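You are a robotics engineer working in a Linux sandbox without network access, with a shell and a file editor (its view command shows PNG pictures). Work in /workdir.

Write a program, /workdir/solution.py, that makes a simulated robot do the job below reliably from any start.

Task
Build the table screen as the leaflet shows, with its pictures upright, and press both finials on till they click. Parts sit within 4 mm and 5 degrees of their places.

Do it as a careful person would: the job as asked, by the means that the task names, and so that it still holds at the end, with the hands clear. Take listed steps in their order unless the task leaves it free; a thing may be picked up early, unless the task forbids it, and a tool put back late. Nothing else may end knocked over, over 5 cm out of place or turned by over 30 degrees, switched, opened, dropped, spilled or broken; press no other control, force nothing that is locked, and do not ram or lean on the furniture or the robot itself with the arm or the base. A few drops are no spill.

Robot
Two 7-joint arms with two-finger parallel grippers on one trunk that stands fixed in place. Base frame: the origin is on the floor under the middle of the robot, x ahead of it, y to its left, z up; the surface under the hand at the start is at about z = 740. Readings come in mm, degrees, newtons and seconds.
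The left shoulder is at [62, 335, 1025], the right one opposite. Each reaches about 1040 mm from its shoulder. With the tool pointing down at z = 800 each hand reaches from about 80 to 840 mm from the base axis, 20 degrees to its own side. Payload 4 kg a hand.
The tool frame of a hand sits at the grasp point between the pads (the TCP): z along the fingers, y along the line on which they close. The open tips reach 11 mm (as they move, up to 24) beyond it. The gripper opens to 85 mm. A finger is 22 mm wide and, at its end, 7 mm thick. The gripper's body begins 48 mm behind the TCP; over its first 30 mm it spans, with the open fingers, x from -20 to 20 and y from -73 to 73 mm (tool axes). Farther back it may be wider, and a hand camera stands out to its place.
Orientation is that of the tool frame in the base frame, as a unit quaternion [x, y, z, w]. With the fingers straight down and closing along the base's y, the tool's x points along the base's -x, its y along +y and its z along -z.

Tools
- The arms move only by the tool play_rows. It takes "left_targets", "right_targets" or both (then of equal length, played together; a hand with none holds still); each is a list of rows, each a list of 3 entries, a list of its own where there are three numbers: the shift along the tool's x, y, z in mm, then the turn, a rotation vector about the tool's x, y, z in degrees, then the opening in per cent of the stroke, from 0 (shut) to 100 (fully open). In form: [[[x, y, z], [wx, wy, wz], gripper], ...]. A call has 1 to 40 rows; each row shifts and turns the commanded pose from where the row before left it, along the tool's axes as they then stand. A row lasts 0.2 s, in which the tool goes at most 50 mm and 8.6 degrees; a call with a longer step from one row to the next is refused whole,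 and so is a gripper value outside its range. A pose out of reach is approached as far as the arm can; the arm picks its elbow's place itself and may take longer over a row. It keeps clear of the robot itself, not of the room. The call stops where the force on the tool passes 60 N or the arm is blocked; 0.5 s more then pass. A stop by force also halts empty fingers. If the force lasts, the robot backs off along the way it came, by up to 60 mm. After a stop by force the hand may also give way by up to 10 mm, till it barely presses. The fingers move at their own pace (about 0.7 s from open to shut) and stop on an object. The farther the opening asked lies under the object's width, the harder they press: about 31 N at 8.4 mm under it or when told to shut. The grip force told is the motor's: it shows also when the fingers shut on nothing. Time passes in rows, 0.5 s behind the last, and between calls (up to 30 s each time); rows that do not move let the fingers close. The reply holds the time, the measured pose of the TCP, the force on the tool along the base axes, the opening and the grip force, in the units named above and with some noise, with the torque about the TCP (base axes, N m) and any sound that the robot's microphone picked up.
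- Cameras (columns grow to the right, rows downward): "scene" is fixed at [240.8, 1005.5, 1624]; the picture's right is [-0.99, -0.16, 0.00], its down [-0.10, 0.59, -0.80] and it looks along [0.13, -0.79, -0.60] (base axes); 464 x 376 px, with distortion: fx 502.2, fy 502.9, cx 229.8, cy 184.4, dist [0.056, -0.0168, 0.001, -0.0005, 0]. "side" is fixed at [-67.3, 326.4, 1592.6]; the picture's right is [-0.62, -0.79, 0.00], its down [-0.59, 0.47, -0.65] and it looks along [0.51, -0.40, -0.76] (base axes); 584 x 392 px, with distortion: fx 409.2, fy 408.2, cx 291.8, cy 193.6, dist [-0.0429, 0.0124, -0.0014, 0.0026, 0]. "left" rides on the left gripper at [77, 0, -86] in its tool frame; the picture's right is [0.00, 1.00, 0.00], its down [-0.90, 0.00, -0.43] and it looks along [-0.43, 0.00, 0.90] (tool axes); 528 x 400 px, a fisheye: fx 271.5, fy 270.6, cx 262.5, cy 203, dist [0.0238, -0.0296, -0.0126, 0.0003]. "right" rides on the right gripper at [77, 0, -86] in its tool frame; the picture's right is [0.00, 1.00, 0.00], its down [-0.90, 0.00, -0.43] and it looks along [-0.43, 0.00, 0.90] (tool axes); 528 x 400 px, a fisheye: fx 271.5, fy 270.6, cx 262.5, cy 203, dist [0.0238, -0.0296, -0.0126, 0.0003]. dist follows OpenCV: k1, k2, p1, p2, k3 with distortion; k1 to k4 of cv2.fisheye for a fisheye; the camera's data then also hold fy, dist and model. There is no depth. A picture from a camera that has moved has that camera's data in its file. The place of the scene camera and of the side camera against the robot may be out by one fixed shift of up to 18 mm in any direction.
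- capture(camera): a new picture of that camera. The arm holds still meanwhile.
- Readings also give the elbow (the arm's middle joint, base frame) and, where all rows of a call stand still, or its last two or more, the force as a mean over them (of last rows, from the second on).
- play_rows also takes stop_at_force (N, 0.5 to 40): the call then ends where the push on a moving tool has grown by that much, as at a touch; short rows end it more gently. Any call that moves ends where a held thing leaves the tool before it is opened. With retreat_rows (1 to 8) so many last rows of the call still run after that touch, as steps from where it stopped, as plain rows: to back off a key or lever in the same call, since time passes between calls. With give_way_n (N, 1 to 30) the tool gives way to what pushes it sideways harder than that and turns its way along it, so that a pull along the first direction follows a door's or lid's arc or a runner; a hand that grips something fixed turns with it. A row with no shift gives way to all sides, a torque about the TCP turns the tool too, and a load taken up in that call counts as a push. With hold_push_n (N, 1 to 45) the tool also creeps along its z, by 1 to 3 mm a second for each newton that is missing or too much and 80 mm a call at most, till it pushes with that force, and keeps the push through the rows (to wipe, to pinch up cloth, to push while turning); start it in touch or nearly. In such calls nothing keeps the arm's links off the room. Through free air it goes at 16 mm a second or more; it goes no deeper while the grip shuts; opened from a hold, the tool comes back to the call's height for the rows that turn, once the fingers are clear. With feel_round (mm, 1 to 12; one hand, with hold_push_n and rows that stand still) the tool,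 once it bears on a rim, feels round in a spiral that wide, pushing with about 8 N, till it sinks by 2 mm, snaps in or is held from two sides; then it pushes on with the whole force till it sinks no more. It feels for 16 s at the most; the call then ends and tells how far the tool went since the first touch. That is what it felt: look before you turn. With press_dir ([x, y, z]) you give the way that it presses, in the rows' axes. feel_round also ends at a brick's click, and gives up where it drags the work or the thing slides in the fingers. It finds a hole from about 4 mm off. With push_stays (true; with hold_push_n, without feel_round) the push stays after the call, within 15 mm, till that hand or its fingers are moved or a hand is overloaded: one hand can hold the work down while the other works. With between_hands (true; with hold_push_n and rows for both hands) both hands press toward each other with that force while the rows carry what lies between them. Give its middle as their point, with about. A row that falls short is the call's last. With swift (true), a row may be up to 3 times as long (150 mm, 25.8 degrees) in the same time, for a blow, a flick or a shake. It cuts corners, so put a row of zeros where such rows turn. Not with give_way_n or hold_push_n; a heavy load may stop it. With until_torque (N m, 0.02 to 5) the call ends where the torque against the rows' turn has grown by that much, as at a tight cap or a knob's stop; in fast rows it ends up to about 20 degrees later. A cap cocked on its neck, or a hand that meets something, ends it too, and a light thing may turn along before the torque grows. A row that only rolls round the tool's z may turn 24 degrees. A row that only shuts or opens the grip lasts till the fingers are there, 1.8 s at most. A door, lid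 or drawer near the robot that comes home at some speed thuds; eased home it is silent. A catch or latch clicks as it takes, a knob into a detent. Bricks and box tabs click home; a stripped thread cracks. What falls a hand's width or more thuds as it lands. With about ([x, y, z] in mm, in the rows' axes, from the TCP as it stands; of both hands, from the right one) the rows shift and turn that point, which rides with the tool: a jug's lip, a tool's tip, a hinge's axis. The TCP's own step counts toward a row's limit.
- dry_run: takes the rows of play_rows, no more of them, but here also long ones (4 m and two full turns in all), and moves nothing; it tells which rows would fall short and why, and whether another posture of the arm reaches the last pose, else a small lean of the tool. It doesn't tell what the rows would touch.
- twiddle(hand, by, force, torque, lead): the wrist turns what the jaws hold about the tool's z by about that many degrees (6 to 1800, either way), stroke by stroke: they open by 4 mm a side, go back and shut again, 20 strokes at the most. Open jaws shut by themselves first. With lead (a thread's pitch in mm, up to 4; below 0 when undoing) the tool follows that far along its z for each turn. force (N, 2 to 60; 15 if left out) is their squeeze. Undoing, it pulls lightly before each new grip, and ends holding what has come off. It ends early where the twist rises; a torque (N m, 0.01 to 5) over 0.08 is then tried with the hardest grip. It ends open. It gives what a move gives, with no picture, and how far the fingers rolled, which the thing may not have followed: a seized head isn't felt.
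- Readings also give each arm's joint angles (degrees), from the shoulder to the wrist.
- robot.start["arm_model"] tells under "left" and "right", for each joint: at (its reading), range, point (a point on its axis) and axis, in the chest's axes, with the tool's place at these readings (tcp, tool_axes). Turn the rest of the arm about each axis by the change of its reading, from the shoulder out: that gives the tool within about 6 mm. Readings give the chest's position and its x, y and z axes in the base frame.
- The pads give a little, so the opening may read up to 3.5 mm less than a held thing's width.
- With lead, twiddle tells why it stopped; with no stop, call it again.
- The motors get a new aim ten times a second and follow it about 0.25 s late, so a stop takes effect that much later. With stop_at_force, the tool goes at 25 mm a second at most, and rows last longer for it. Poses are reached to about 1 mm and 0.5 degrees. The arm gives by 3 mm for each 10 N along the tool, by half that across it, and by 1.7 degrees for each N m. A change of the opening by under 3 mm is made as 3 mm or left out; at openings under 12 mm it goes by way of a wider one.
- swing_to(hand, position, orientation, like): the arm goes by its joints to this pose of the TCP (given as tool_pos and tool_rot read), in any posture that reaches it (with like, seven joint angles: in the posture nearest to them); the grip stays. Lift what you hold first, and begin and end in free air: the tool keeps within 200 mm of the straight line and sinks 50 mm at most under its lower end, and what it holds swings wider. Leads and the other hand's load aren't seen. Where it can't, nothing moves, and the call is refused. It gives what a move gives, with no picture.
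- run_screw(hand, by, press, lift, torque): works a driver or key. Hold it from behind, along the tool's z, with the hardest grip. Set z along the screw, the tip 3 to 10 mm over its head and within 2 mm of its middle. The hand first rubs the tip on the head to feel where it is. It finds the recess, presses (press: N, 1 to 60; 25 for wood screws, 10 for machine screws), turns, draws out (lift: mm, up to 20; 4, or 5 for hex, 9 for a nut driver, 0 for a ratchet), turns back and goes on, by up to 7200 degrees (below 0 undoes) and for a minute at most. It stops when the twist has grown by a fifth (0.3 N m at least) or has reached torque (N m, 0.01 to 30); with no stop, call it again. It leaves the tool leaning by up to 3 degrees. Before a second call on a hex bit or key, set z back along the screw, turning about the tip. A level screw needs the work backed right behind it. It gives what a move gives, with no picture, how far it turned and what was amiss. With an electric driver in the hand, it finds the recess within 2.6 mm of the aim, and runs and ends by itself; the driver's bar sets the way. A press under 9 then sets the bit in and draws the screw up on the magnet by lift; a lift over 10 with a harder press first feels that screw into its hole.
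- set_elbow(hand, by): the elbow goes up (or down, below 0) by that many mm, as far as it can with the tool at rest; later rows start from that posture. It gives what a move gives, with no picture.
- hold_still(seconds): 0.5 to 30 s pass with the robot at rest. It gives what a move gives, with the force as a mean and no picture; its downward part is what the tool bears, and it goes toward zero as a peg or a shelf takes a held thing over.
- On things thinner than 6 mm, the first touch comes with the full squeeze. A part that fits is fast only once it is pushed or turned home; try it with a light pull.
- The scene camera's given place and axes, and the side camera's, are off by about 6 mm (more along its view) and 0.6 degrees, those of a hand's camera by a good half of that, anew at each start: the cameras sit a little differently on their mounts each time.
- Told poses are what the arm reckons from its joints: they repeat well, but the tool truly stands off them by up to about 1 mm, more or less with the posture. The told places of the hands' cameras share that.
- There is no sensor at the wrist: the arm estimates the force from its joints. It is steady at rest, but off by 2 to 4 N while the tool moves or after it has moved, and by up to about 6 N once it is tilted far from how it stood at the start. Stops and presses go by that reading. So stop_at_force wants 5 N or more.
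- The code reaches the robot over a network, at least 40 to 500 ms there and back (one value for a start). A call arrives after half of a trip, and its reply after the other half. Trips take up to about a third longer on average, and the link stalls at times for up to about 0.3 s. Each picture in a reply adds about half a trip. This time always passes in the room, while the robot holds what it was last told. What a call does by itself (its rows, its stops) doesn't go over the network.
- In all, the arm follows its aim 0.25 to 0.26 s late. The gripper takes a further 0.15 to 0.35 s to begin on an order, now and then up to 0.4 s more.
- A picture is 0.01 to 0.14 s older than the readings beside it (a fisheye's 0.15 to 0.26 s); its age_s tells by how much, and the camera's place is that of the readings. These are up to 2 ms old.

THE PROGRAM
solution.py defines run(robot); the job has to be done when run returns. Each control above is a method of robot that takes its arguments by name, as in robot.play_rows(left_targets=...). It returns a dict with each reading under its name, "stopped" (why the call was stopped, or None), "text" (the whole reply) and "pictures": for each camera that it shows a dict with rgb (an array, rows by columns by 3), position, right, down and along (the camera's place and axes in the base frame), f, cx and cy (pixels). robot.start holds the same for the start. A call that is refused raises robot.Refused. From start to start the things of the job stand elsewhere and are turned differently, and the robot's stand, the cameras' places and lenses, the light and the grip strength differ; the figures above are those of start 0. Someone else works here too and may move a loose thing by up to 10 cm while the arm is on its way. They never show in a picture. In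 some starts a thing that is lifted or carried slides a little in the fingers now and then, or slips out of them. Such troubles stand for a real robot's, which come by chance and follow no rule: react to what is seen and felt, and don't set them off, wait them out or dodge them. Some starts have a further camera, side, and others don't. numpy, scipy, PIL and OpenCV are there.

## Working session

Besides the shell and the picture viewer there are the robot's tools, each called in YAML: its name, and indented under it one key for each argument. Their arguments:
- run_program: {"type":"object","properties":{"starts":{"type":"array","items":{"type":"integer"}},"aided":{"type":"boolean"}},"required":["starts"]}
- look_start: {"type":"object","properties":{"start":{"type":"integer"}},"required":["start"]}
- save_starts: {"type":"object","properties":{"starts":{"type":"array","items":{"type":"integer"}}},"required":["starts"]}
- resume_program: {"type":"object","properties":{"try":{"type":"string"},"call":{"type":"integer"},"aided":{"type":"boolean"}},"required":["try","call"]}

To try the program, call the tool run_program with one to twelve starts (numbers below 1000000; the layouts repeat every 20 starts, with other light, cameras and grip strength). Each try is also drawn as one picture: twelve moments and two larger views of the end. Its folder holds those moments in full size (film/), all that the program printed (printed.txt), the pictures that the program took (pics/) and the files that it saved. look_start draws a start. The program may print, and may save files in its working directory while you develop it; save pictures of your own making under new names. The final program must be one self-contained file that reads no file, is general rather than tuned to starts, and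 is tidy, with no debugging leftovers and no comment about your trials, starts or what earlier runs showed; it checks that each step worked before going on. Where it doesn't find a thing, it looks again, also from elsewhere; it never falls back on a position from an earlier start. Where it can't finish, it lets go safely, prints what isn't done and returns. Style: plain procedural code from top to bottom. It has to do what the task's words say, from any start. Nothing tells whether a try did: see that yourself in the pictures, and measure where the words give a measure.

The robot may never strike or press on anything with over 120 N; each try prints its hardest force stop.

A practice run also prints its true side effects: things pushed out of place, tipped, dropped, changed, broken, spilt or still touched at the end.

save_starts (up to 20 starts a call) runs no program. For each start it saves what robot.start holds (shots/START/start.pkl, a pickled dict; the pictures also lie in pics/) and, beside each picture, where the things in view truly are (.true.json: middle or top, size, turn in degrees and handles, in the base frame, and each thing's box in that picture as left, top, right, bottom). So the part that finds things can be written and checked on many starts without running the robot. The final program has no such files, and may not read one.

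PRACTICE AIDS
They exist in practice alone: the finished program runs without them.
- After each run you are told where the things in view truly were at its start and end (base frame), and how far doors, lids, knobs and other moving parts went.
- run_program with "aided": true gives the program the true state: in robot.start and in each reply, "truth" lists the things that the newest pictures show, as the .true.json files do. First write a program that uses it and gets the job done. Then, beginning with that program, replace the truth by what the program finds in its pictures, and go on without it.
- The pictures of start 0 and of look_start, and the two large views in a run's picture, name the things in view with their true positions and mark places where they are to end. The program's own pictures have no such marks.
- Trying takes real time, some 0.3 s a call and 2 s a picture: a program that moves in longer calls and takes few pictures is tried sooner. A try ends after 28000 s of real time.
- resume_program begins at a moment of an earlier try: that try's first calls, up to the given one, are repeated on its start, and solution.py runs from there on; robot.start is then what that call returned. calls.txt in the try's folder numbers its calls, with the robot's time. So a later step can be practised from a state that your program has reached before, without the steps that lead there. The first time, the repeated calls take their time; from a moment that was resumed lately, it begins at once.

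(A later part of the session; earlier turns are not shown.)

```bash
cd /workdir; tools/n.sh 029_start169 28 52; echo; tools/n.sh 029_start165 68 84; echo; grep -v "head pan" runs/029_start167/notes.txt | grep -n "" | sed -n 40,60p | cut -c1-200; cat tools/dbg.py; cat tools/why.py
```

```text
[183 t379] close r post [0.89 0.35] 0.75 d [ 0.5  0.7  0.  -0.  -0.   0.3] E[-1.1  0.1  0.4] y0.1 t0.0/0 
[187 t387] grip r post 20.0 cost 0.0
[195 t402] meas r post 1.0 0.81 d [ 0.3 -0.8  1.2 -0.2 -0.1 -0. ] E[-0.6  1.1  1.3] y-0.2 t0.2/0 | base E[-1.1  2.   0.6] y-0.2 t0.0/0
[200 t410] meas r post 1.0 0.81 d [ 0.4 -0.2  0.   0.  -0.1 -0. ] E[-1.   1.4  0.3] y-0.2 t0.2/0 | base E[-1.4  2.   0.5] y-0.3 t0.0/0
[205 t417] meas r post 1.0 0.76 d [-0.2 -0.5  0.5 -0.1  0.2  0. ] E[-1.4  1.5  1.2] y-0.2 t0.0/0 | base E[-1.3  1.8  0.3] y-0.2 t0.0/0
[210 t423] meas r post 1.0 0.75 d [ 0.3  0.1  0.1  0.2 -0.1  0. ] E[-0.9  1.6  1.3] y-0.2 t0.2/0 | base E[-1.4  1.9  0.3] y-0.2 t0.0/0
[218 t435] seat r post 0.0 0.84 d [ 0.3 -0.2 -1.  -0.3  0.1  0.1] E[-1.7  2.7  0.4] y-0.2 t0.0/0 | base E[-1.2  2.1  0.5] y-0.2 t0.0/0 p[0. 0.]
[224 t448] close r post [0.94 0.65] 0.78 d [ 0.4  0.9  0.  -0.  -0.   0.6] E[-1.1  0.3  0.4] y0.7 t0.0/0 
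[228 t455] grip r post 20.0 cost 0.0
[231 t473] seat_part TROUBLE the right hand has no clear way
[231 t473] fit_part TROUBLE the right hand has no clear way
[231 t473] seat_part TROUBLE the right hand has no clear way
[231 t473] fit_part TROUBLE the right hand has no clear way
[231 t473] seat_part TROUBLE the right hand has no clear way
[231 t473] fit_part TROUBLE the right hand has no clear way
[244 t532] survey [('base', 0), ('leaflet', 0.81), ('post boa', 0.87), ('panel bo', 0.75), ('plum pan', 0.84), ('narrow p', 0.84), ('top rail', 0.64), ('middle r', 0.71), ('finial', 0.79), ('finial', 0.78), ('b
[259 t560] grip l post 20.0 cost 6.0
[262 t566] HAND OVER True
[274 t605] meas l post 1.0 0.81 d [ 0.8 -0.5 -2.6  1.7  0.   0.2] E[-2.6  0.7 -1.6] y-0.2 t1.6/2 | base E[-2.3  0.7 -0.4] y-0.1 t0.1/0 p[-0.1 -0.1]
[278 t609] meas l post 1.0 0.82 d [-0.1 -0.4  0.1  0.2  0.1  0.1] E[-3.1  0.6 -0.8] y-0.3 t0.2/0 | base E[-2.5  0.5 -0.2] y-0.1 t0.0/0 p[-0.1 -0. ]
[283 t617] meas l post 1.0 0.81 d [-0.  -0.  -0.2 -0.   0.   0.1] E[-2.5  0.7 -0.8] y-0.2 t0.2/0 | base E[-2.3  0.8 -0.5] y0.1 t0.1/0 p[-0.2  0.2]
[288 t624] meas l post 1.0 0.7 d [ 0.2 -0.4  0.4 -0.1 -0.1  0. ] E[-3.4  0.4 -1.3] y0.3 t0.2/0 | base E[-2.5  0.7 -1. ] y-0.1 t0.1/0 p[-0.2 -0. ]
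[293 t630] meas l post 1.0 0.72 d [ 0.   0.1  0.3 -0.  -0.  -0. ] E[-3.2 -0.3 -1.2] y-0.2 t0.3/0 | base E[-2.5  0.6 -0.9] y-0.1 t0.1/0 p[-0.2  0. ]
[301 t643] seat l post 0.0 0.81 d [-0.3  0.6 -0.4  0.1  0.   0. ] E[-2.8  1.1 -0.8] y-0.1 t0.1/0 | base E[-2.3  0.8 -0.8] y-0.1 t0.1/0 p[ 0. -0.] p[0. 0.]
[308 t666] close l narrow panel [1.19 0.18] 0.92 d [ 0.9 -0.8 -0.  -0.  -0.   0.2] E[-0.   1.3  0. ] y-0.4 t0.0/0 

[422 t828] close l top rail [0.41 0.13] 0.81 d [ 0.2  0.3 -0.1 -0.  -0.  -0.1] E[0.6 0.8 0.9] y-0.0 t18.3/19 
[426 t835] grip l top rail 22.8 cost 0.0
[427 t838] stop: stopped in row 11 (left hand): the held thing left the tool; the commanded pose is now the measured one ['stopped in row 11 (left hand): the held thing left the tool; the commanded pose is now 
[427 t838] fit_part TROUBLE the top rail slipped out of the left hand
[455 t906] survey [('base', 0), ('brace', 0.87), ('brace', 0.86), ('brace', 0.88), ('brace', 0.91), ('post', 0.85), ('post', 0.88), ('narrow p', 0.79), ('middle r', 0.7), ('plum pan', 0.88), ('leaflet', 0.6), (
[464 t942] around - top rail 0.0 0.63 d [-0.5  2.3 -0.  -7.4  0.2 -0.3] E[-0.2 -0.2  1.4] y0.3 t89.6/90 
[468 t967] close l top rail [1.38 0.05] 0.86 d [ 1.4  0.  -0.1 -0.   0.1  0. ] E[1.1 0.3 1.4] y0.3 t89.6/90 
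[474 t978] close_on TROUBLE the left hand holds 0 mm, which is not the top rail
[474 t978] fit_part TROUBLE the left hand holds 0 mm, which is not the top rail
[501 t1045] survey [('base', 0), ('brace', 0.87), ('brace', 0.86), ('brace', 0.88), ('brace', 0.91), ('post', 0.85), ('post', 0.88), ('narrow p', 0.79), ('middle r', 0.7), ('plum pan', 0.88), ('leaflet', 0.73),
[510 t1069] around - top rail 0.0 0.69 d [ 0.6  0.   0.4 -1.3  0.  -0.5] E[0.4 0.1 0.7] y-0.1 t90.1/90 
[516 t1086] close l top rail [0.11 0.08] 0.87 d [ 0.1  0.   0.   0.  -0.1  0. ] E[0.5 0.1 0.7] y-0.2 t90.1/90 
[520 t1093] grip l top rail 12.0 cost 15.0
[537 t1121] grip r top rail 22.0 cost 0.0
[540 t1126] HAND OVER True
[549 t1143] meas r top rail 1.0 0.75 d [-0.9  0.5 -1.1  0.1 -0.  -0.1] E[1.4 0.9 0.9] y-0.2 t0.3/0 | base E[1.5 0.2 1.1] y0.1 t0.0/0 p[-0.2  0.1] p[-0.1 -0.1]
[554 t1149] meas r top rail 1.0 0.72 d [ 0.7 -0.2 -0.4  0.1 -0.1  0.1] E[1.6 0.4 0.1] y-0.1 t0.3/0 | base E[1.9 0.3 1. ] y0.1 t0.0/0 p[-0.1 -0.1] p[-0.1 -0.3]

40:[248 t454] close l narrow panel [0.56 0.16] 0.94 d [-0.2  0.5  0.  -0.  -0.   0.2] E[0.5 0.7 0. ] y-0.4 t0.0/0 
41:[252 t460] grip l narrow panel 5.7 cost 1.0
42:[264 t488] meas l narrow panel 1.0 0.65 d [-0.9  0.1  0.5  0.1  0.1 -0.1] E[ 0.1 -0.8  0.7] y-0.6 t0.1/0 | base E[ 0.1 -0.2  1.1] y-0.4 t0.1/0 p[-0.1  0.4] p[0.1 0.1]
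43:[269 t494] meas l narrow panel 1.0 0.69 d [ 0.7  0.2  0.5  0.1  0.7 -0.1] E[-0.7 -0.6  0.3] y-0.7 t0.6/0 | base E[-0.2  0.1  1.2] y-0.4 t0.1/0 p[0.  0.5] p[-0. -0.]
44:[274 t498] meas l narrow panel 1.0 0.66 d [-0.2 -0.5 -0.1  0.  -0.  -0.1] E[-0.4  0.4  0.6] y-0.6 t0.3/1 | base E[0.1 0.1 1.4] y-0.4 t0.1/0 p[-0.1  0.5] p[0.1 0. ]
45:[282 t519] seat l narrow panel 0.0 0.87 d [  0.7   0.7 -41.8   0.2  -0.    0.2] E[ 0.5 -0.1  0.5] y-0.4 t0.1/0 | base E[-0.4 -0.1  1. ] y-0.4 t0.1/0 p[-0. -0.] p[-0. -0.]
46:[293 t532] around - middle rail 0.0 0.73 d [ 1.3  1.3 -0.2 -6.2 -0.7  0.7] E[ 1.5 -0.4  1.3] y-0.6 t166.5/0 
47:[297 t540] close l middle rail [1.39 0.1 ] 0.48 d [-1.4 -0.1  0.  -0.  -0.  -0.1] E[1.9 0.9 1.3] y-0.5 t166.5/0 
48:[303 t551] close_on TROUBLE the left hand holds 0 mm, which is not the middle rail
49:[303 t551] fit_part TROUBLE the left hand holds 0 mm, which is not the middle rail
50:[331 t609] survey [('base', 0), ('brace', 0.86), ('brace', 0.87), ('brace', 0.83), ('brace', 0.93), ('post', 0.86), ('post', 0.82), ('narrow p', 0.81), ('leaflet', 0.73), ('post boa', 0.85), ('pane
51:[340 t638] around - middle rail 0.0 0.7 d [ 0.7 -0.7  1.3 -8.7 -0.8 -0.2] E[ 1.4 -0.2  3.2] y-0.6 t17.4/0 
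52:[344 t650] close l middle rail [0.39 0.19] 0.57 d [-0.4 -0.1  0.  -0.  -0.1 -0.2] E[1.4 0.2 3.2] y-0.8 t17.4/0 
53:[348 t656] grip l middle rail 17.2 cost 3.0
54:[351 t664] seat_part TROUBLE the middle rail slipped out of the left hand
55:[351 t664] fit_part TROUBLE the middle rail slipped out of the left hand
56:[377 t720] survey [('base', 0), ('brace', 0.86), ('brace', 0.87), ('brace', 0.83), ('brace', 0.93), ('post', 0.86), ('post', 0.82), ('narrow p', 0.81), ('leaflet', 0.64), ('post boa', 0.84), ('pane
57:[386 t756] around - middle rail 0.0 0.7 d [ 0.1 -0.8 -0.9 -2.5 -0.4 -0. ] E[ 0.7  0.5 -0.2] y0.2 t0.0/180 
58:[391 t765] close l middle rail [1.31 0.4 ] 0.81 d [-1.2 -0.4  0.  -0.   0.  -0.4] E[ 1.  -0.7 -0.2] y-0.2 t0.0/180 
59:[395 t771] grip l middle rail 17.2 cost 18.0
60:[413 t808] grip r middle rail 17.2 cost 1.0
import sys,glob,pickle,types,time,os
import numpy as np
from PIL import Image,ImageDraw
np.set_printoptions(precision=2,suppress=True,linewidth=200)
def source():
    return ''.join(open(f).read() for f in sorted(glob.glob('/workdir/src/[a-z]_*.py')))
def module():
    m=types.ModuleType('sol'); open('/tmp/sol_src.py','w').write(source()); exec(compile(source(),'/tmp/sol_src.py','exec'),m.__dict__); return m
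def draw(m,view,items,others,scale=2,crop=None,margin=25,gain=1.0):
    im=Image.fromarray(np.clip(view['rgb']*gain,0,255).astype(np.uint8)); im=im.resize((im.width*scale,im.height*scale),Image.BICUBIC); d=ImageDraw.Draw(im); allp=[]
    for it in items:
        e=m.outline(view,it,others)
        if not len(e['points']): continue
        T=m.inverse(view['pose'])@it['pose']; q,n,f,off=m.find_edges(view,e,T,2); p=m.to_pixels(view,m.carry(T,e['points'])); allp.append(p)
        for a,ok,o in zip((p+.5)*scale,f,off):
            c=(0,255,0) if ok and abs(o)<.8 else (255,255,0) if ok else (255,0,255); d.rectangle([a[0]-.5,a[1]-.5,a[0]+.5,a[1]+.5],fill=c)
    if crop is True and allp:
        p=np.vstack(allp); crop=(max(0,p[:,0].min()-margin),max(0,p[:,1].min()-margin),min(528,p[:,0].max()+margin),min(400,p[:,1].max()+margin))
    if crop and crop is not True: im=im.crop([int(c*scale) for c in crop])
    return im.rotate(180)
def pack(ims,out='/workdir/v/a.png',width=1800):
    x=y=h=0; pos=[]
    for im in ims:
        if x+im.width>width and x: x=0;y+=h+2;h=0
        pos.append((x,y)); x+=im.width+2; h=max(h,im.height)
    W=Image.new('RGB',(max(p[0]+i.width for p,i in zip(pos,ims)),y+h))
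    for p,im in zip(pos,ims): W.paste(im,p)
    W.save(out)
def oldview(m,f,width=85.1):
    r=pickle.load(open(f,'rb')); h=list(r['pictures'])[0]; T=m.shift(*r['pose'][0]); T[:3,:3]=r['pose'][1]
    if 'read' in r: width=r['read'][h+'_gripper_width']
    v=m.make_view(r['pictures'][h],h,T,width); v['r']=r; return v
def rundir(s,lo=8,hi=10):
    return sorted(d for d in glob.glob(f'/workdir/runs/*_start{s}') if lo<=int(os.path.basename(d)[:3])<=hi)[-1]
def load_run(m,d):
    """views (with 'truth','call') of a recorded run"""
    L=pickle.load(open(d+'/log.pkl','rb')); st=L[0][2]; m.set_up_arms(st); V=[]
    files=sorted(f for f in glob.glob(d+'/pics/*.png') if not os.path.basename(f).startswith('000')); k=0
    first=[]
    for h in m.HANDS:
        a=m.arms[h]; v=m.make_view(st['pictures'][h],h,a['pose'],a['width']); v['reading']=a['pose']; v['call']=0; first.append(v)
    for i,(n,kw,o) in enumerate(L[1:],1):
        if not isinstance(o,dict): continue
        if n=='capture':
            h=kw['camera']; p=dict(o['pictures'][h]); p['rgb']=np.array(Image.open(files[k]).convert('RGB')); k+=1
            if h not in m.HANDS: continue
            a=m.arms[h]; v=m.make_view(p,h,a['pose'],a['width']); v['reading']=a['pose']; v['truth']=o.get('truth'); v['call']=i; V.append(v)
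        elif 'left_tool_pos' in o: m.take_readings(o)
    return L,first,V
import copy,json
NAME={'base':'screen base','brace':'carved brace','post':'grooved post','plum panel':'plum blossom panel','finial':'brass finial','leaflet':'screen leaflet'}
class Run:
    """replays measure / look_closely snapshots offline"""
    def __init__(s,m,d):
        s.m=m; s.d='/workdir/runs/'+d; s.L=pickle.load(open(s.d+'/log.pkl','rb')); s.S=pickle.load(open(s.d+'/snaps.pkl','rb'))
        s.Refused=RuntimeError
        caps=[i for i,e in enumerate(s.L) if e[0]=='capture' and isinstance(e[2],dict)]
        s.files={}
        fs=sorted((f for f in glob.glob(s.d+'/pics/*.png') if not os.path.basename(f).startswith('000')),key=lambda f:int(os.path.basename(f).split('_')[0]))
        for i in caps:
            f=f"{s.d}/pics/{i:03d}_{s.L[i][1]['camera']}.png"
            s.files[i]=f
        if not all(os.path.exists(f) for f in s.files.values()): s.files=dict(zip(caps,fs))
    def restore(s,snap):
        m=s.m; st=copy.deepcopy(snap[3]); m.scene[:]=[dict(i,shape=m.SHAPES[i['kind']]) for i in st[0]]
        for h,a in st[1].items(): m.arms[h]=dict({"lag":0.0},**a); m.arms[h]=dict(m.arms[h],held=None if a['held'] is None else m.scene[a['held']])
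        s.i=snap[1]
        return [m.scene[a[1]] if isinstance(a,tuple) and a[:1]==('item',) and a[1] is not None else a for a in snap[2]]
    def hold_still(s,**k):
        s.i+=1; assert s.L[s.i][0]=='hold_still',s.L[s.i][0]; s.truth=s.L[s.i][2].get('truth') or []; return s.L[s.i][2]
    def capture(s,camera):
        s.i+=1; n,k,o=s.L[s.i]; assert n=='capture' and k['camera']==camera
        p=dict(o['pictures'][camera]); p['rgb']=np.array(Image.open(s.files[s.i]).convert('RGB')); s.truth=s.truth+(o.get('truth') or [])
        return dict(o,pictures={camera:p})
    def snaps(s,name,call=None): return [x for x in s.S if x[0]==name and (call is None or x[1]<call<=x[1]+3)]
    def true(s,it):
        c=[t for t in s.truth if t['name']==NAME.get(it['kind'],it['kind'])]
        p=s.m.middle_of(it); return min(c,key=lambda t:np.linalg.norm(p-t['centre'])) if c else None
def spy(m):
    if not hasattr(m,'_look'):
        m._look=m.look
        def look(*a): m.VIEWS=m._look(*a); return m.VIEWS
        m.look=look
import sys; sys.path.insert(0,'tools')
from dbg import *
m=module(); R=Run(m,sys.argv[1]); call=int(sys.argv[2])
sn=[x for x in R.S if x[1]>=call][0]; print(sn[0],sn[1]); R.restore(sn)
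for it in m.of_kind(sys.argv[3] if len(sys.argv)>3 else 'finial'):
    if 'seat' in it: continue
    if it['kind']=='finial': it["pose"]=m.frame(it["pose"][:3,3],it["pose"][:3,2],np.cross(m.UP,it["pose"][:3,2]))
    others=m.things_about(it)
    print(m.middle_of(it), it['pose'][:3,2], [(o['kind'],round(m.distance_between(o,it),1),m.carry(m.inverse(o['pose']),m.middle_of(it)),it['pose'][:3,2]@o['pose'][:3,:3]) for o in others if m.distance_between(o,it)<30 and o['kind']!='table'])
    t=time.time(); P=m.pinches(it); print(len(P),time.time()-t)
    for h,g,op in m.open_grasps(it,P)[:4]:
        pose=m.grasp_pose(it,g); print(h,round(g['cost'],1),round(g['width'],1),op,round(m.clearance(m.hand_at(pose,op),others),1),'closing',pose[:3,1]@it['pose'][:3,:3],'tip',m.carry(m.inverse(it['pose'])@pose,m.tip_reach(g['width'])*m.Z))
    try: c=m.choose_grasp(it,m.SEATS[len(m.seated())][1]); print('choice',c[0],c[1]['cost'],c[1]['rough'],time.time()-t)
    except m.Trouble as e: print(e)
```

```bash
cd /workdir; cat src/d_finding.py
```

```text
# ---------------------------------------------------------------- finding things

MAIN_STUFFS = {"post board": [FELT], "panel board": [FELT], "leaflet": [PAPER], "finial": [BRASS],
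               "narrow panel": [ENAMEL, BRASS], "plum panel": [ENAMEL, BRASS]}
WHOLE_TABLE = (170, 900), (-720, 720)
BACK_OF_TABLE = (480, 1100), (-600, 600)
ON_TABLE = np.array([8, 8, 0, 0, 0, 5.0])
MATCH = 0.38
SURE_MATCH = 0.52
CLOSE_MATCH = 0.7
chance = np.random.default_rng(0)


def grid(xs, ys, height):
    x, y = np.meshgrid(xs, ys)
    return np.dstack([x, y, np.full(x.shape, float(height))])


def learn_table_looks(view):
    pixels = project(view, grid(np.arange(350, 650, 8), np.arange(-450, 550, 8), TABLE))
    looks = sample(view["looks"], pixels)[in_picture(view, pixels) & (pixels[..., 1] < 235)]
    low, high = np.percentile(looks[:, 2], [55, 90])
    arms[view["hand"]]["table looks"] = np.median(looks[(looks[:, 2] > low) & (looks[:, 2] < high)], axis=0)


def likeness(view, kind):
    """For each pixel, from 0 to 1, how much it looks like the main stuff of this kind of thing."""
    _, red, yellow = (view["looks"] - arms[view["hand"]]["table looks"]).transpose(2, 0, 1)
    bright = view["looks"][..., 0] - np.percentile(view["looks"][:235, :, 0], 60)
    grey = np.minimum(-0.8 * yellow - 0.2, 2.5 - 1.5 * abs(red))
    levels = {WOOD: red - 0.9, BRASS: (yellow - 0.7 * red - 1.7) / 1.5, FELT: np.minimum(grey, -1.2 * bright - 0.3),
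              PAPER: np.minimum(grey, bright + 2), ENAMEL: np.maximum(-red - 0.9, -yellow - 3.5)}
    return np.clip(np.max([levels[stuff] for stuff in MAIN_STUFFS.get(kind, [WOOD])], axis=0), 0, 1).astype(np.float32)


def find_wall(view):
    """The wall begins where the table's colour ends on the right."""
    ys = np.arange(-900, -380, 4)
    pixels = project(view, grid(np.arange(400, 600, 10), ys, TABLE))
    seen = in_picture(view, pixels).all(1)
    ys, yellow = ys[seen], np.median(sample(view["looks"], pixels)[seen, :, 2], axis=1)
    rise = yellow[6:] - yellow[:-6]
    return thing("wall", shift(0, ys[rise.argmax() + 3 if rise.max() > 0.6 else 0], TABLE))


def unhidden(view, items):
    """The pixels in which neither the gripper nor one of the items shows."""
    rows, columns = view["rgb"].shape[:2]
    pixels = grid(np.arange(1.5, columns, 4), np.arange(1.5, rows, 4), 0)[..., :2]
    owner = cast(view["pose"][:3, 3], to_rays(view, pixels.reshape(-1, 2)), items + [view["gripper"]])[2]
    free = cv2.erode((owner < 0).reshape(pixels.shape[:2]).astype(np.float32), np.ones((2, 2)))
    return cv2.resize(free, (columns, rows))


def unexplained(kind, views):
    """For each view: how much each pixel looks like this kind of thing, and whether nothing known is there."""
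    known = [item for item in scene if item["kind"] not in ("table", *(RACKS if kind not in RACKS else ()))]
    return [(view, likeness(view, kind), unhidden(view, known)) for view in views]


def coloured(kind, stuff):
    return np.isin(stuff, MAIN_STUFFS.get(kind, [WOOD]) + [DARK])


def top_view(kind, rest, cell):
    """Points over and around a resting thing, with weights: above zero where its main stuff should show."""
    form = SHAPES[kind]
    pose = shift(*-carry(rest, form["middle"])[:2], -carry(rest, form["corners"])[:, 2].min()) @ rest
    span = np.arange(-form["radius"] - 4 * cell, form["radius"] + 4 * cell, cell / 2)
    points, eye = grid(span, span, 0), 1e5 * UP
    hits = cast(eye, unit(points.reshape(-1, 3) - eye), [thing(kind, pose)])
    distance, stuff, _ = (values.reshape(points.shape[:2]) for values in hits)
    inside = coloured(kind, stuff)
    away, nearest = distance_transform_edt(~inside, return_indices=True)
    points[..., 2] = (eye[2] - distance)[tuple(nearest)]
    inside &= points[..., 2] < 110
    around = (away > 1) & (away < 6) & (points[..., 2] < 110)
    return pose, points[inside | around], (inside / inside.sum() - 0.7 * around / around.sum())[inside | around]


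def search(kind, views, area, count):
    """The poses in which a resting thing of this kind would best explain colours that nothing known explains."""
    cell = np.clip(SHAPES[kind]["radius"] / 28, 2, 10)
    xs, ys = (np.arange(*limits, cell) for limits in (BACK_OF_TABLE if kind == "leaflet" else area))
    images = unexplained(kind, views)

    @lru_cache(maxsize=None)
    def evidence(level):
        points, total, weight = grid(xs, ys, TABLE + BOARD / 2 + level * 2.5 * cell), 0.0, 0.1
        for view, like, free in images:
            pixels = project(view, points)
            trust = sample(free, pixels) * in_picture(view, pixels) * (
                400 / np.linalg.norm(points - view["pose"][:3, 3], axis=-1)) ** 2
            total, weight = total + trust * sample(like, pixels), weight + trust
        return (total / weight).astype(np.float32)

    peaks = []
    for rest in RESTS.get(kind, [turn()]):
        pose, points, weights = top_view(kind, rest, cell)
        levels = np.round(points[:, 2] / (2.5 * cell))
        half = int(np.linalg.norm(points[:, :2], axis=1).max() / cell) + 1
        for yaw in range(0, 360, 20 if kind == "finial" else 5):
            columns, rows = (np.round(carry(turn(z=yaw), points)[:, :2] / cell).astype(int) + half).T
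            score = 0.0
            for level in np.unique(levels):
                kernel = np.zeros((2 * half + 1,) * 2, np.float32)
                np.add.at(kernel, (rows, columns), weights * (levels == level))
                score = score + cv2.filter2D(evidence(level), -1, kernel, borderType=cv2.BORDER_CONSTANT)
            row, column = np.unravel_index(score.argmax(), score.shape)
            peaks.append((score.max(), shift(xs[column], ys[row], TABLE) @ turn(z=yaw) @ pose))
    return [laid_down(kind, pose) for pose in best_distinct(kind, [peak for peak in peaks if peak[0] > 0.15], count)]


def best_distinct(kind, peaks, count):
    """Of some (score, pose), the poses with the best scores that are not much alike."""
    peaks, chosen = sorted(peaks, key=lambda peak: -peak[0]), []
    for score, pose in peaks:
        item = thing(kind, pose)
        if score > 0.6 * peaks[0][0] and len(chosen) < count and all(
                np.any(np.array(gap(likest(item, other), other)) > (30, 25)) for other in chosen):
            chosen.append(pose)
    return chosen


def skin(kind):
    """Points spread evenly over a part's coloured faces, from its middle, and the axis along which each one faces."""
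    form, points, normals = SHAPES[kind], [], []
    span = np.arange(-20, 21) * np.sqrt(form["half"] @ np.roll(form["half"], 1) / 25)
    for normal in np.vstack([np.eye(3), -np.eye(3)]):
        eye, across = form["middle"] + 1e5 * normal, frame(form["middle"], normal, np.roll(normal, 1))
        rays = unit(carry(across, grid(span, span, 0).reshape(-1, 3)) - eye)
        distance, stuff, _ = cast(eye, rays, [thing(kind, np.eye(4))])
        points += list((eye + rays * distance[:, None])[coloured(kind, stuff)] - form["middle"])
        normals += [normal] * (len(points) - len(normals))
    return np.array(points), np.array(normals)


def search_freely(kind, views, area, count):
    """The same as search for a part that may stand or lean anyhow: poses drawn by chance are improved step by step."""
    images = [(view, free * (like - 0.45)) for view, like, free in unexplained(kind, views)]
    points, normals = skin(kind)

    def gain(spots, facing=None):
        total = -1.0 * (spots[..., 2] < TABLE - 2)
        for view, image in images:
            pixels, towards = project(view, spots), (view["pose"][:3, 3] - spots) / 200
            size = 1 if facing is None else np.maximum(0, (facing * unit(towards)).sum(-1)) / (towards ** 2).sum(-1)
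            total += size * in_picture(view, pixels) * sample(image, pixels)
        return total

    spots = chance.uniform(*np.array([*area, (TABLE, TABLE + 220)]).T, (600, 600, 3))
    spots = spots.reshape(-1, 3)[np.argsort(-gain(spots).ravel())[:50]]
    turns = np.tile(np.eye(3), (len(spots), 1, 1))
    for spread in np.geomspace(1, 0.03, 16):
        steps = chance.normal(size=(len(spots), 40, 6)) * spread * np.minimum(1, np.arange(40))[:, None]
        spots = spots[:, None] + steps[..., :3] * SHAPES[kind]["radius"] / 4
        twists = Rotation.from_rotvec(1.5 * steps[..., 3:].reshape(-1, 3)).as_matrix()
        turns = turns[:, None] @ twists.reshape(-1, 40, 3, 3)
        across = turns.reshape(-1, 3, 3).transpose(0, 2, 1)
        gains = gain(points @ across + spots.reshape(-1, 1, 3), normals @ across).sum(1).reshape(-1, 40)
        gains, spots, turns = (values[np.arange(len(gains)), gains.argmax(1)] for values in (gains, spots, turns))
    poses = [frame(spot, axes[:, 2], axes[:, 1]) @ shift(*-SHAPES[kind]["middle"]) for spot, axes in zip(spots, turns)]
    return best_distinct(kind, zip(gains, poses), count)


def laid_down(kind, pose):
    """A pose on the table, or on a board if the thing's middle is over one."""
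    middle = np.r_[carry(pose, SHAPES[kind]["middle"])[:2], TABLE + 1]
    on_board = kind in RESTS and any(distance_to(item, middle) < 0 for item in scene if item["kind"] in RACKS)
    return shift(z=BOARD * on_board) @ pose


def looseness(item, may_tilt=True):
    """A pivot in the item's middle and how far the item may be from its supposed pose."""
    if not may_tilt:
        return shift(*middle_of(item)), ON_TABLE
    pivot = item["pose"] @ shift(*item["shape"]["middle"])
    return pivot, np.array([3, 3, 3, 8, 8, 0] if item["kind"] == "finial" else [4, 4, 4, 3, 6, 6.0])


def nearest_views(views, point, count=5):
    seeing = [view for view in views if in_picture(view, project(view, point))]
    return sorted(seeing, key=lambda view: np.linalg.norm(view["pose"][:3, 3] - point))[:count]


def tilts_to_try(kind, views, pose):
    """Whether a thing is fitted as level as it is supposed to be, free to tilt, or both."""
    if kind not in RESTS or len(views) == 1:
        return [False]
    rests = any(np.allclose(abs(pose[2, :3]), abs(rest[2, :3]), atol=0.002) for rest in RESTS[kind] + [turn()])
    return [False, True] if rests else [True]


def best_match(kind, views, guesses, riders=()):
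    """Fits a thing, with the parts that ride on it, from each guess. Gives the best, or None if it is poor.

    A part is taken to have tilted or risen from its guess only if that fits clearly better."""
    best, best_share = None, MATCH if kind in RESTS or kind == "base" else 0.25
    for pose, may_tilt in ((pose, tilt) for pose in guesses for tilt in tilts_to_try(kind, views, pose)):
        item = thing(kind, pose)
        items = [item] + [thing(part, pose @ seat) for part, seat in riders]
        near = nearest_views(views, middle_of(item))
        if near:
            shares = fit(near, items, scene, [(items, *looseness(item, may_tilt))])
            item["share"] = (shares[0] + np.mean(shares[1:] or shares)) / 2 - 0.07 * may_tilt
            if kind == "finial" and abs(item["pose"][2, 2]) < 0.95:
                item["pose"] = frame(item["pose"][:3, 3], item["pose"][:3, 2], np.cross(UP, item["pose"][:3, 2]))
            if kind == "middle rail" and abs(item["pose"][2, 2]) < 0.7:
                item["share"] -= 0.08
            if item["share"] > best_share and not any(
                    distance_to(other, middle_of(item)) < 0 for other in scene if other["kind"] in ("base", *RESTS)):
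                best, best_share = item, item["share"]
    return best


def grippers(views):
    return [view["gripper"] for view in views]


def best_of(views, item, guesses, freedom):
    """Fits a part from each guess and leaves it at the best; poses near the first guess are favoured.
    Gives the share met."""
    results, middle = [], shift(*item["shape"]["middle"])
    for pose in guesses:
        item["pose"] = pose
        share = fit(views, [item], scene + grippers(views), [([item], *freedom)], ((8, 5, 3), (3, 2)))[0]
        distance, angle = gap(guesses[0] @ middle, item["pose"] @ middle)
        results.append((share - min(0.1, 0.004 * distance) - min(0.18, 0.01 * angle), share, item["pose"]))
    _, share, item["pose"] = max(results, key=lambda result: result[0])
    return share


def fingertips(views):
    return [{"shape": fingertip_shape(view["width"]), "pose": view["gripper"]["pose"], "view": view} for view in views]


def find_fingertips(views):
    """A first idea of how a camera sits on its hand: the shift at which the dark fingertips stand out best."""
    view, arm = views[0], arms[views[0]["hand"]]
    edges = outline(view, fingertips(views)[0], [])
    brightness = np.max([one["looks"][..., 0] for one in views], axis=0)
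    shifts = np.array(list(product(range(-14, 15), range(-14, 15), range(-20, 21, 2))), float)
    flanks = (carry(arm["fingers"], edges["points"] + side * edges["sideways"]) for side in (-0.7, 0.7))
    first, second = (sample(brightness, to_pixels(view, flank - shifts[:, None])) for flank in flanks)
    arm["lens"] = shift(*shifts[np.clip((second - first) * edges["change"][:, 0], -3, 3).sum(1).argmax()])
    arm["fingers"] = inverse(arm["lens"]) @ arm["fingers"]
    for view in views:
        corrected(view)


def calibrate(views):
    """Finds how each camera truly sits on its hand, from the fingertips and from things seen from several sides."""
    marks, tips = [item for item in scene if item["kind"] in ("base", *RACKS)], fingertips(views)
    freedoms = [([item], None, ON_TABLE + [0, 0, 1, 0, 0, 0]) for item in marks]
    freedoms += [([view], None, [0.4, 0.4, 0.4, 0.04, 0.04, 0.04]) for view in views]
    for hand in HANDS:
        freedoms += [([view for view in views if view["hand"] == hand], None, [4, 4, 4, 0.5, 0.5, 0.5])]
        freedoms += [([tip for tip in tips if tip["view"]["hand"] == hand], None, [0.2, 0.2, 0.2, 0, 0, 0])]
    freedoms += [([tip], None, [0.2, 0.2, 0.2, 0, 0, 0]) for tip in tips]
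    fit(views, marks + tips, scene, freedoms, ((14, 9, 6, 4), (4, 3, 2), (2, 2)))
    for hand, arm in arms.items():
        own = [tip for tip in tips if tip["view"]["hand"] == hand]
        arm["lens"] = nudge(np.mean([step_between(tip["view"]["told"], tip["view"]["pose"]) for tip in own], axis=0))
        arm["fingers"] = nudge(np.mean([step_between(tip["view"]["pose"], tip["pose"]) for tip in own], axis=0))
    for view in views:
        corrected(view)
    for item in marks:
        item["pose"][2, 3] = TABLE


def the_base():
    return of_kind("base")[0]


def holder():
    return next((hand for hand in HANDS if arms[hand]["held"]), None)


def seated():
    return [item for item in scene if "seat" in item]


def set_base(pose):
    """Stands the base level on the table, with its parts in their seats."""
    the_base()["pose"] = shift(*pose[:2, 3], TABLE) @ turn(z=heading(pose[:3, 0]))
    for part in seated():
        part["pose"] = the_base()["pose"] @ part["seat"]


def find_base(views, area):
    """Finds the base anew, with the parts that are on it. Tells whether it could."""
    old, parts = the_base(), seated()
    before = scene[:]
    scene[:] = things_about(old, *parts)
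    guesses = [likest(thing("base", pose), old["pose"]) for pose in search("base", views, area, 2)]
    found = best_match("base", views, [old["pose"]] + guesses + [pose @ turn(z=180) for pose in guesses if parts],
                       [(part["kind"], part["seat"]) for part in parts])
    scene[:] = before
    if found:
        set_base(found["pose"])
    return found is not None


def sits_in(views, item, seat):
    """Whether the pictures show this part home in its seat; if so it counts as seated from now on."""
    place = the_base()["pose"] @ seat
    guesses = [shift(z=up) @ place for up in range(0, 50, 7)]
    share = best_of(views, item, guesses, (place, [0.2, 0.2, 3, 0.05, 1.5, 0.1]))
    step = step_between(place, item["pose"])
    least = SURE_MATCH if item["kind"] in ("middle rail", "plum panel") else MATCH
    if share < least or not -6 < step[2] < 3 or np.linalg.norm(step[:2]) > 3 or np.linalg.norm(step[3:5]) > 4:
        return False
    item["seat"], item["pose"] = seat, place
    return True


def find_loose(kind, views, guesses, area):
    """The best fit of a loose part: as guessed, resting somewhere in the area or, failing that, in any pose there."""
    found = best_match(kind, views, guesses + search(kind, views, area, 5))
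    if found and found["share"] > CLOSE_MATCH:
        return found
    leaning = best_match(kind, views, search_freely(kind, views, area, 10))
    return max(filter(None, (found, leaning)), key=lambda item: item["share"], default=None)


def number_missing(kind):
    return sum(part == kind for part, _ in SEATS) - len(of_kind(kind))


def find_parts(views, places):
    """Adds the loose parts to the scene: first those that are in their supposed (kind, pose), then the others."""
    kinds = "post", "plum panel", "narrow panel", "brace", "top rail", "middle rail", "finial"
    guesses = {kind: [pose for part, pose in places if part == kind] for kind in kinds}
    for kind in kinds:
        for pose in guesses[kind]:
            item = number_missing(kind) and best_match(kind, views, [pose])
            if item and item["share"] > SURE_MATCH:
                scene.append(item)
    for kind in kinds:
        for _ in range(number_missing(kind)):
            item = find_loose(kind, views, guesses[kind], WHOLE_TABLE)
            if item:
                scene.append(item)


def survey(robot, lean=0):
    """Looks the table over with the free hands and finds all things anew; with a part in hand, the base alone."""
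    for hand in HANDS:
        if where(hand)[2, 3] < 1030 or arms[hand]["held"]:
            park(robot, hand)
    unseen, views = thing("unseen things", shift(z=TABLE)), []
    scene.append(unseen)
    try:
        for hand, side in SIDE.items():
            if arms[hand]["held"]:
                continue
            set_opening(robot, hand, 85.0)
            for x, y, yaw in ((470, 130, 0), (470, 430, 0), (520, 110, 180), (520, 420, 180)):
                y = off_the_wall(side * y, 170)
                poses = [tool_at(x + lean, y, 1060, yaw + side * (lean + extra)) for extra in (0, 25, 50)]
                reach(robot, hand, next((pose for pose in poses if reachable(hand, [pose], scene)), poses[0]))
                views += look(robot, hand)
    finally:
        scene[:] = things_about(unseen)
    if holder() is None:
        recognise(views)
    elif not find_base(views, WHOLE_TABLE):
        raise Trouble("the base is not to be seen")


def recognise(views):
    old = scene[:]
    first_time = not of_kind("base")
    scene[:] = [item for item in old if item["kind"] in ("table", "wall", "mast", "base") or "seat" in item]
    if first_time:
        for hand in HANDS:
            find_fingertips([view for view in views if view["hand"] == hand])
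        scene.extend(thing("base", pose) for pose in search("base", views, WHOLE_TABLE, 1))
        calibrate(views)
    if not of_kind("base") or not find_base(views, WHOLE_TABLE):
        scene[:] = old
        raise Trouble("the base is not to be seen")
    slots = []
    for kind in ("leaflet", *RACKS):
        riders = [rider for rider in RACKS.get(kind, ()) if any(
            item["kind"] == rider[0] and "seat" not in item for item in old) or first_time]
        guesses = [item["pose"] for item in old if item["kind"] == kind] + search(kind, views, WHOLE_TABLE, 5)
        item = best_match(kind, views, guesses, riders)
        if item:
            scene.append(item)
            slots += [(part, item["pose"] @ slot) for part, slot in RACKS.get(kind, ())]
    slots += [(item["kind"], item["pose"]) for item in old if item["kind"] in RESTS and "seat" not in item]
    if first_time:
        calibrate(views)
    else:
        kind, seat = SEATS[len(seated())]
        item = thing(kind, the_base()["pose"] @ seat)
        if (kind != "finial" or clicked()) and sits_in(nearest_views(views, middle_of(item)), item, seat):
            scene.append(item)
        else:
            slots.append((kind, the_base()["pose"] @ seat))
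    find_parts(views, slots)
```

```bash
cd /workdir; export OMP_NUM_THREADS=1; cat tools/rec.py | head -120; python3 tools/calls.py runs/029_start169 224 246 200
```

```text
# ---- practice only: record every reply
import pickle as _pk, time as _tm, traceback as _tb, zlib as _zl, base64 as _b64, copy as _cp
_run = run
_NAME = {'base':'screen base','brace':'carved brace','post':'grooved post','plum panel':'plum blossom panel','finial':'brass finial','leaflet':'screen leaflet'}
class _Rec:
    def __init__(s, r): s._r = r; s.start = r.start; s.Refused = r.Refused; s.log = [('start', {}, r.start)]; s.snaps = []; s.truth = []; s.t = 0; s.share = 0
    def __getattr__(s, n):
        def f(**k):
            try: o = getattr(s._r, n)(**k)
            except s.Refused as e: s.log.append((n, k, ('refused', str(e)))); _say('REFUSED', n, e); raise
            s.log.append((n, k, o)); s.t = o.get('time_s', s.t)
            if n != 'capture' and o.get('truth'): s.now = o['truth']
            if n == 'capture': s.truth = (o.get('truth') or []) + (s.truth if s.log[-2][0] == 'capture' else [])
            heard = [l for l in o['text'].split('\n') if not l.startswith(('time_s', 'left', 'right', 'chest')) and l.strip()] if n != 'capture' else []
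            if o.get('stopped') or heard: _say('stop:', o.get('stopped'), heard, [o.get(h + '_ft_force') for h in HANDS])
            return o
        return f
def _say(*a):
    with open('notes.txt', 'a') as f: print(f'[{len(_R.log) - 1} t{_R.t:.0f}]', *a, file=f)
def _show(tag, hand, *names):
    o = _R.log[-1][2]
    print(tag, round(_R.t), np.round(arms[hand]['pose'][:3, 3], 1), arms[hand]['force'], (o.get('stopped') or '')[:17], [l[:90] for l in o['text'].split('\n') if not l.startswith(('time_s', 'left', 'right', 'chest', 'stopped')) and l.strip()] or '', end=' ')
    for n in names:
        c = [t for t in _R.now if t['name'] == _NAME.get(n, n)]
        if c:
            t = min(c, key=lambda t: np.linalg.norm((arms[hand]['pose'][:3, 3] - t['centre']) * [1, 1, .2])); print('|', n[:4], *[int(v) for v in t['centre']], 'y', int(t['yaw']), 't', t['tilt'], 'foot', int(t['foot_top_z'][0] - 773), end=' ')
    print()
def _state():
    sc = [{k: v for k, v in i.items() if k != 'shape'} for i in scene]
    ar = {h: dict(a, held=next((n for n, i in enumerate(scene) if i is a['held']), None)) for h, a in arms.items()}
    return _cp.deepcopy((sc, ar))
def _restore(st):
    scene[:] = [dict(i, shape=SHAPES[i['kind']]) for i in st[0]]
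    for h, a in st[1].items(): arms[h] = dict(a, lag=0.0, held=None if a['held'] is None else scene[a['held']])
def _err(it):
    c = [t for t in _R.truth if t['name'] == _NAME.get(it['kind'], it['kind'])]
    if not c: return ''
    p = middle_of(it); t = min(c, key=lambda t: np.linalg.norm(p - t['centre']))
    ax = it['pose'][:3, 2] if it['kind'] == 'finial' else it['pose'][:3, 0]
    per = 180 if it['kind'] in ALIKE and it['kind'] != 'finial' else 360
    off = 90 if it['kind'] in ('leaflet', 'post board', 'panel board', 'brace') else 0
    return f"E{np.round(p - t['centre'], 1)} y{(heading(ax) - t['yaw'] - off + per / 2) % per - per / 2:.1f} t{np.degrees(np.arccos(min(1, it['pose'][2, 2]))):.1f}/{t['tilt']}"
def _wrap(name, after=None):
    f = globals().get(name)
    if f is None: return
    def g(robot, *a, **k):
        idx = lambda x: ('item', next((n for n, i in enumerate(scene) if i is x), None)) if isinstance(x, dict) and 'shape' in x else None if callable(x) else x
        _R.snaps.append((name, len(_R.log) - 1, [idx(x) for x in a], _state()))
        old = [x['pose'] if isinstance(x, dict) and 'shape' in x else None for x in a]
        try: r = f(robot, *a, **k)
        except Trouble as e: _say(name, 'TROUBLE', e); raise
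        try:
            if after: after(r, old, *a)
        except Exception as e: _say('REC ERROR', name, repr(e))
        return r
    globals()[name] = g
def _after_item(tag):
    def after(r, old, hand, item, *a):
        _say(tag, hand[0], item['kind'], np.round(np.array(r if r is not None else 0, float), 2), round(_R.share, 2), 'd', np.round(step_between(old[1] @ shift(*item['shape']['middle']), item['pose'] @ shift(*item['shape']['middle'])), 1), _err(item), ('| base ' + _err(the_base()) + ''.join(' p' + str(np.round(carry(inverse(the_base()['pose']) @ p['pose'], 175 * UP) - carry(p['seat'], 175 * UP), 1)[:2]) for p in seated() if p['kind'] == 'post')) if tag in ('meas', 'seat') else '')
    return after
_wrap('measure_in_hand', _after_item('meas')); _wrap('check_seat', _after_item('seat')); _wrap('look_around', lambda r, old, item: _after_item('around')(0, [0] + old, '-', item)); _wrap('look_closely', _after_item('close')); _wrap('fit_part'); _wrap('hand_over', lambda r, *a: _say('HAND OVER', r)); _wrap('lay_down', lambda *a: _say('LAID DOWN')); _wrap('seat_part'); _wrap('close_on', lambda r, o, h, i, g, *a: _say('grip', h[0], i['kind'], arms[h]['width'], 'cost', g['cost']))
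_bo, _bm = best_of, best_match
def best_of(*a): _R.share = _bo(*a); return _R.share
def best_match(*a):
    r = _bm(*a); _R.share = r['share'] if r else 0; return r
_wrap('survey', lambda *a: _say('survey', [(i['kind'][:8], round(i.get('share', 0), 2)) for i in scene[3:]]))
def run(robot):
    global _R
    np.set_printoptions(precision=2, suppress=True, linewidth=250, legacy='1.25')
    r = _R = _Rec(robot); t = _tm.time()
    try:
        if '_RESUME' in globals():
            _restore(_pk.loads(_b64.b64decode(_RESUME))); take_readings(r.start)
            for _a in arms.values(): _a['aim'] = _a['pose']
            globals().get('experiment', build)(r)
        else: _run(r)
    except Exception: _tb.print_exc(limit=-3)
    finally:
        for e in r.log:
            if isinstance(e[2], dict) and e[0] != 'start':
                for p in e[2].get('pictures', {}).values(): p['rgb'] = None
        _pk.dump(r.log, open('log.pkl', 'wb')); _pk.dump(r.snaps, open('snaps.pkl', 'wb')); print('real', round(_tm.time() - t), 'cpu', round(_tm.process_time()), 'sim', r.t)
224 capture right
225 play_ r 449.5 1r [-0.4 -0.8  9.8] [ 0.   0.  -0.6] g42  -> [ 512.6 -335.1  981.5] F [-0.1 -0.6  1.6] w 36.1 0.1 q [-2 23 -1 90  0 67 82] 
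226 play_ r 451.6 5r [ 0.  0. 35.] [0. 0. 0.] g42 {'stop_at_force': 10} -> [ 513.  -335.   945.9] F [0.5 1.3 0.8] w 36.1 0.0 q [-2 25 -1 94  0 61 82] 
227 play_ r 453.8 7r [ 0.  0. 20.] [0. 0. 0.] g42 {'stop_at_force': 8} -> [ 512.8 -335.3  926.3] F [-0.8  0.5  0.7] w 36.1 0.1 q [-2 26 -1 96  0 58 82] 
228 play_ r 455.2 1r [0 0 0] [0 0 0] g0  -> [ 513.  -335.7  926.5] F [-1.7  1.2  1.9] w 20.0 30.4 q [-2 26 -1 96  1 58 82] 
229 play_ r 458.4 12r [  0.   0. -55.] [0. 0. 0.] g0 {'stop_at_force': 20} -> [ 512.3 -335.2  982.1] F [-0.1 -0.6 -1.4] w 20.0 30.3 q [-2 23 -1 90  1 67 82] 
230 swing l 467.9 [-22.2  11.8   0.   83.1  -0.   85.1 102.2] -> [ 430.5  479.7 1100.1] F [-0.6 -0.8  0.1] w 85.1 0.1 q [-24  12  -2  83   0  85 102] 
231 swing r 473.3 [-10.4   8.6   0.   87.1  -0.   84.3  90.4] -> [ 430.9 -396.9 1100.1] F [-0.8  1.5  0. ] w 20.0 30.4 q [-10   9   1  87   0  84  91] 
232 play_ l 494.7 1r [0 0 0] [0 0 0] g100  -> [ 430.6  479.6 1099.9] F [-0.7 -1.   0.1] w 85.1 0.1 q [-24  12  -2  83   0  85 102] 
233 swing l 498.6 [ -5.3  24.3 -50.   82.   18.6  82.2 160.3] -> [ 445.   129.5 1059.3] F [-0.3 -0.3 -0.2] w 85.1 0.1 q [ -5  24 -50  82  18  82 160] 
234 hold_still 499.9 [(85.1, [-0.3, -0.3, -0.1]), (20.0, [-1.6, 2.1, 0.7])]
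235 capture left
236 swing l 516.5 [ -14.7   12.4    0.    89.7   -0.    77.9 -140.3] -> [ 444.9  429.8 1059.7] F [-0.6 -0.6  0.6] w 85.1 0.0 q [ -15   12    0   90    0   78 -140] 
237 hold_still 517.8 [(85.1, [-0.7, -0.6, 0.7]), (20.0, [-0.9, -0.8, 0.6])]
238 capture left
239 swing l 526.2 [26.7 24.6  0.  72.2 -0.  83.1 -1.7] -> [ 495.2  109.3 1059.9] F [-1.3  0.   0.2] w 85.1 0.0 q [26 25 -2 72  1 83 -3] 
240 hold_still 527.5 [(85.1, [-1.3, -0.2, 0.2]), (20.0, [-1.2, -0.6, 0.3])]
241 capture left
242 swing l 530.9 [-11.8  18.6   0.   81.3  -0.   80.1  36.9] -> [ 496.1  419.2 1060. ] F [-0.2 -1.8 -1. ] w 85.1 0.1 q [-11  19   1  81   0  80  37] 
243 hold_still 532.2 [(85.1, [-0.1, -1.9, -1.0]), (20.0, [-1.4, -0.9, 0.2])]
244 capture left
245 swing r 538.6 [  8.9  38.6   0.   76.9 -49.4  66.1 102.8] -> [600.9 -25.8 999.4] F [0.5 0.3 1.7] w 20.0 30.5 q [  9  39   0  76 -50  66 103] 
246 play_ r 539.8 2r [-24.6   0.   24.9] [0. 0. 0.] g0  -> [601.  -26.8 963.9] F [ 1.5 -1.2  0.3] w 20.0 31.5 q [  8  41  -1  79 -51  63 107] 
```

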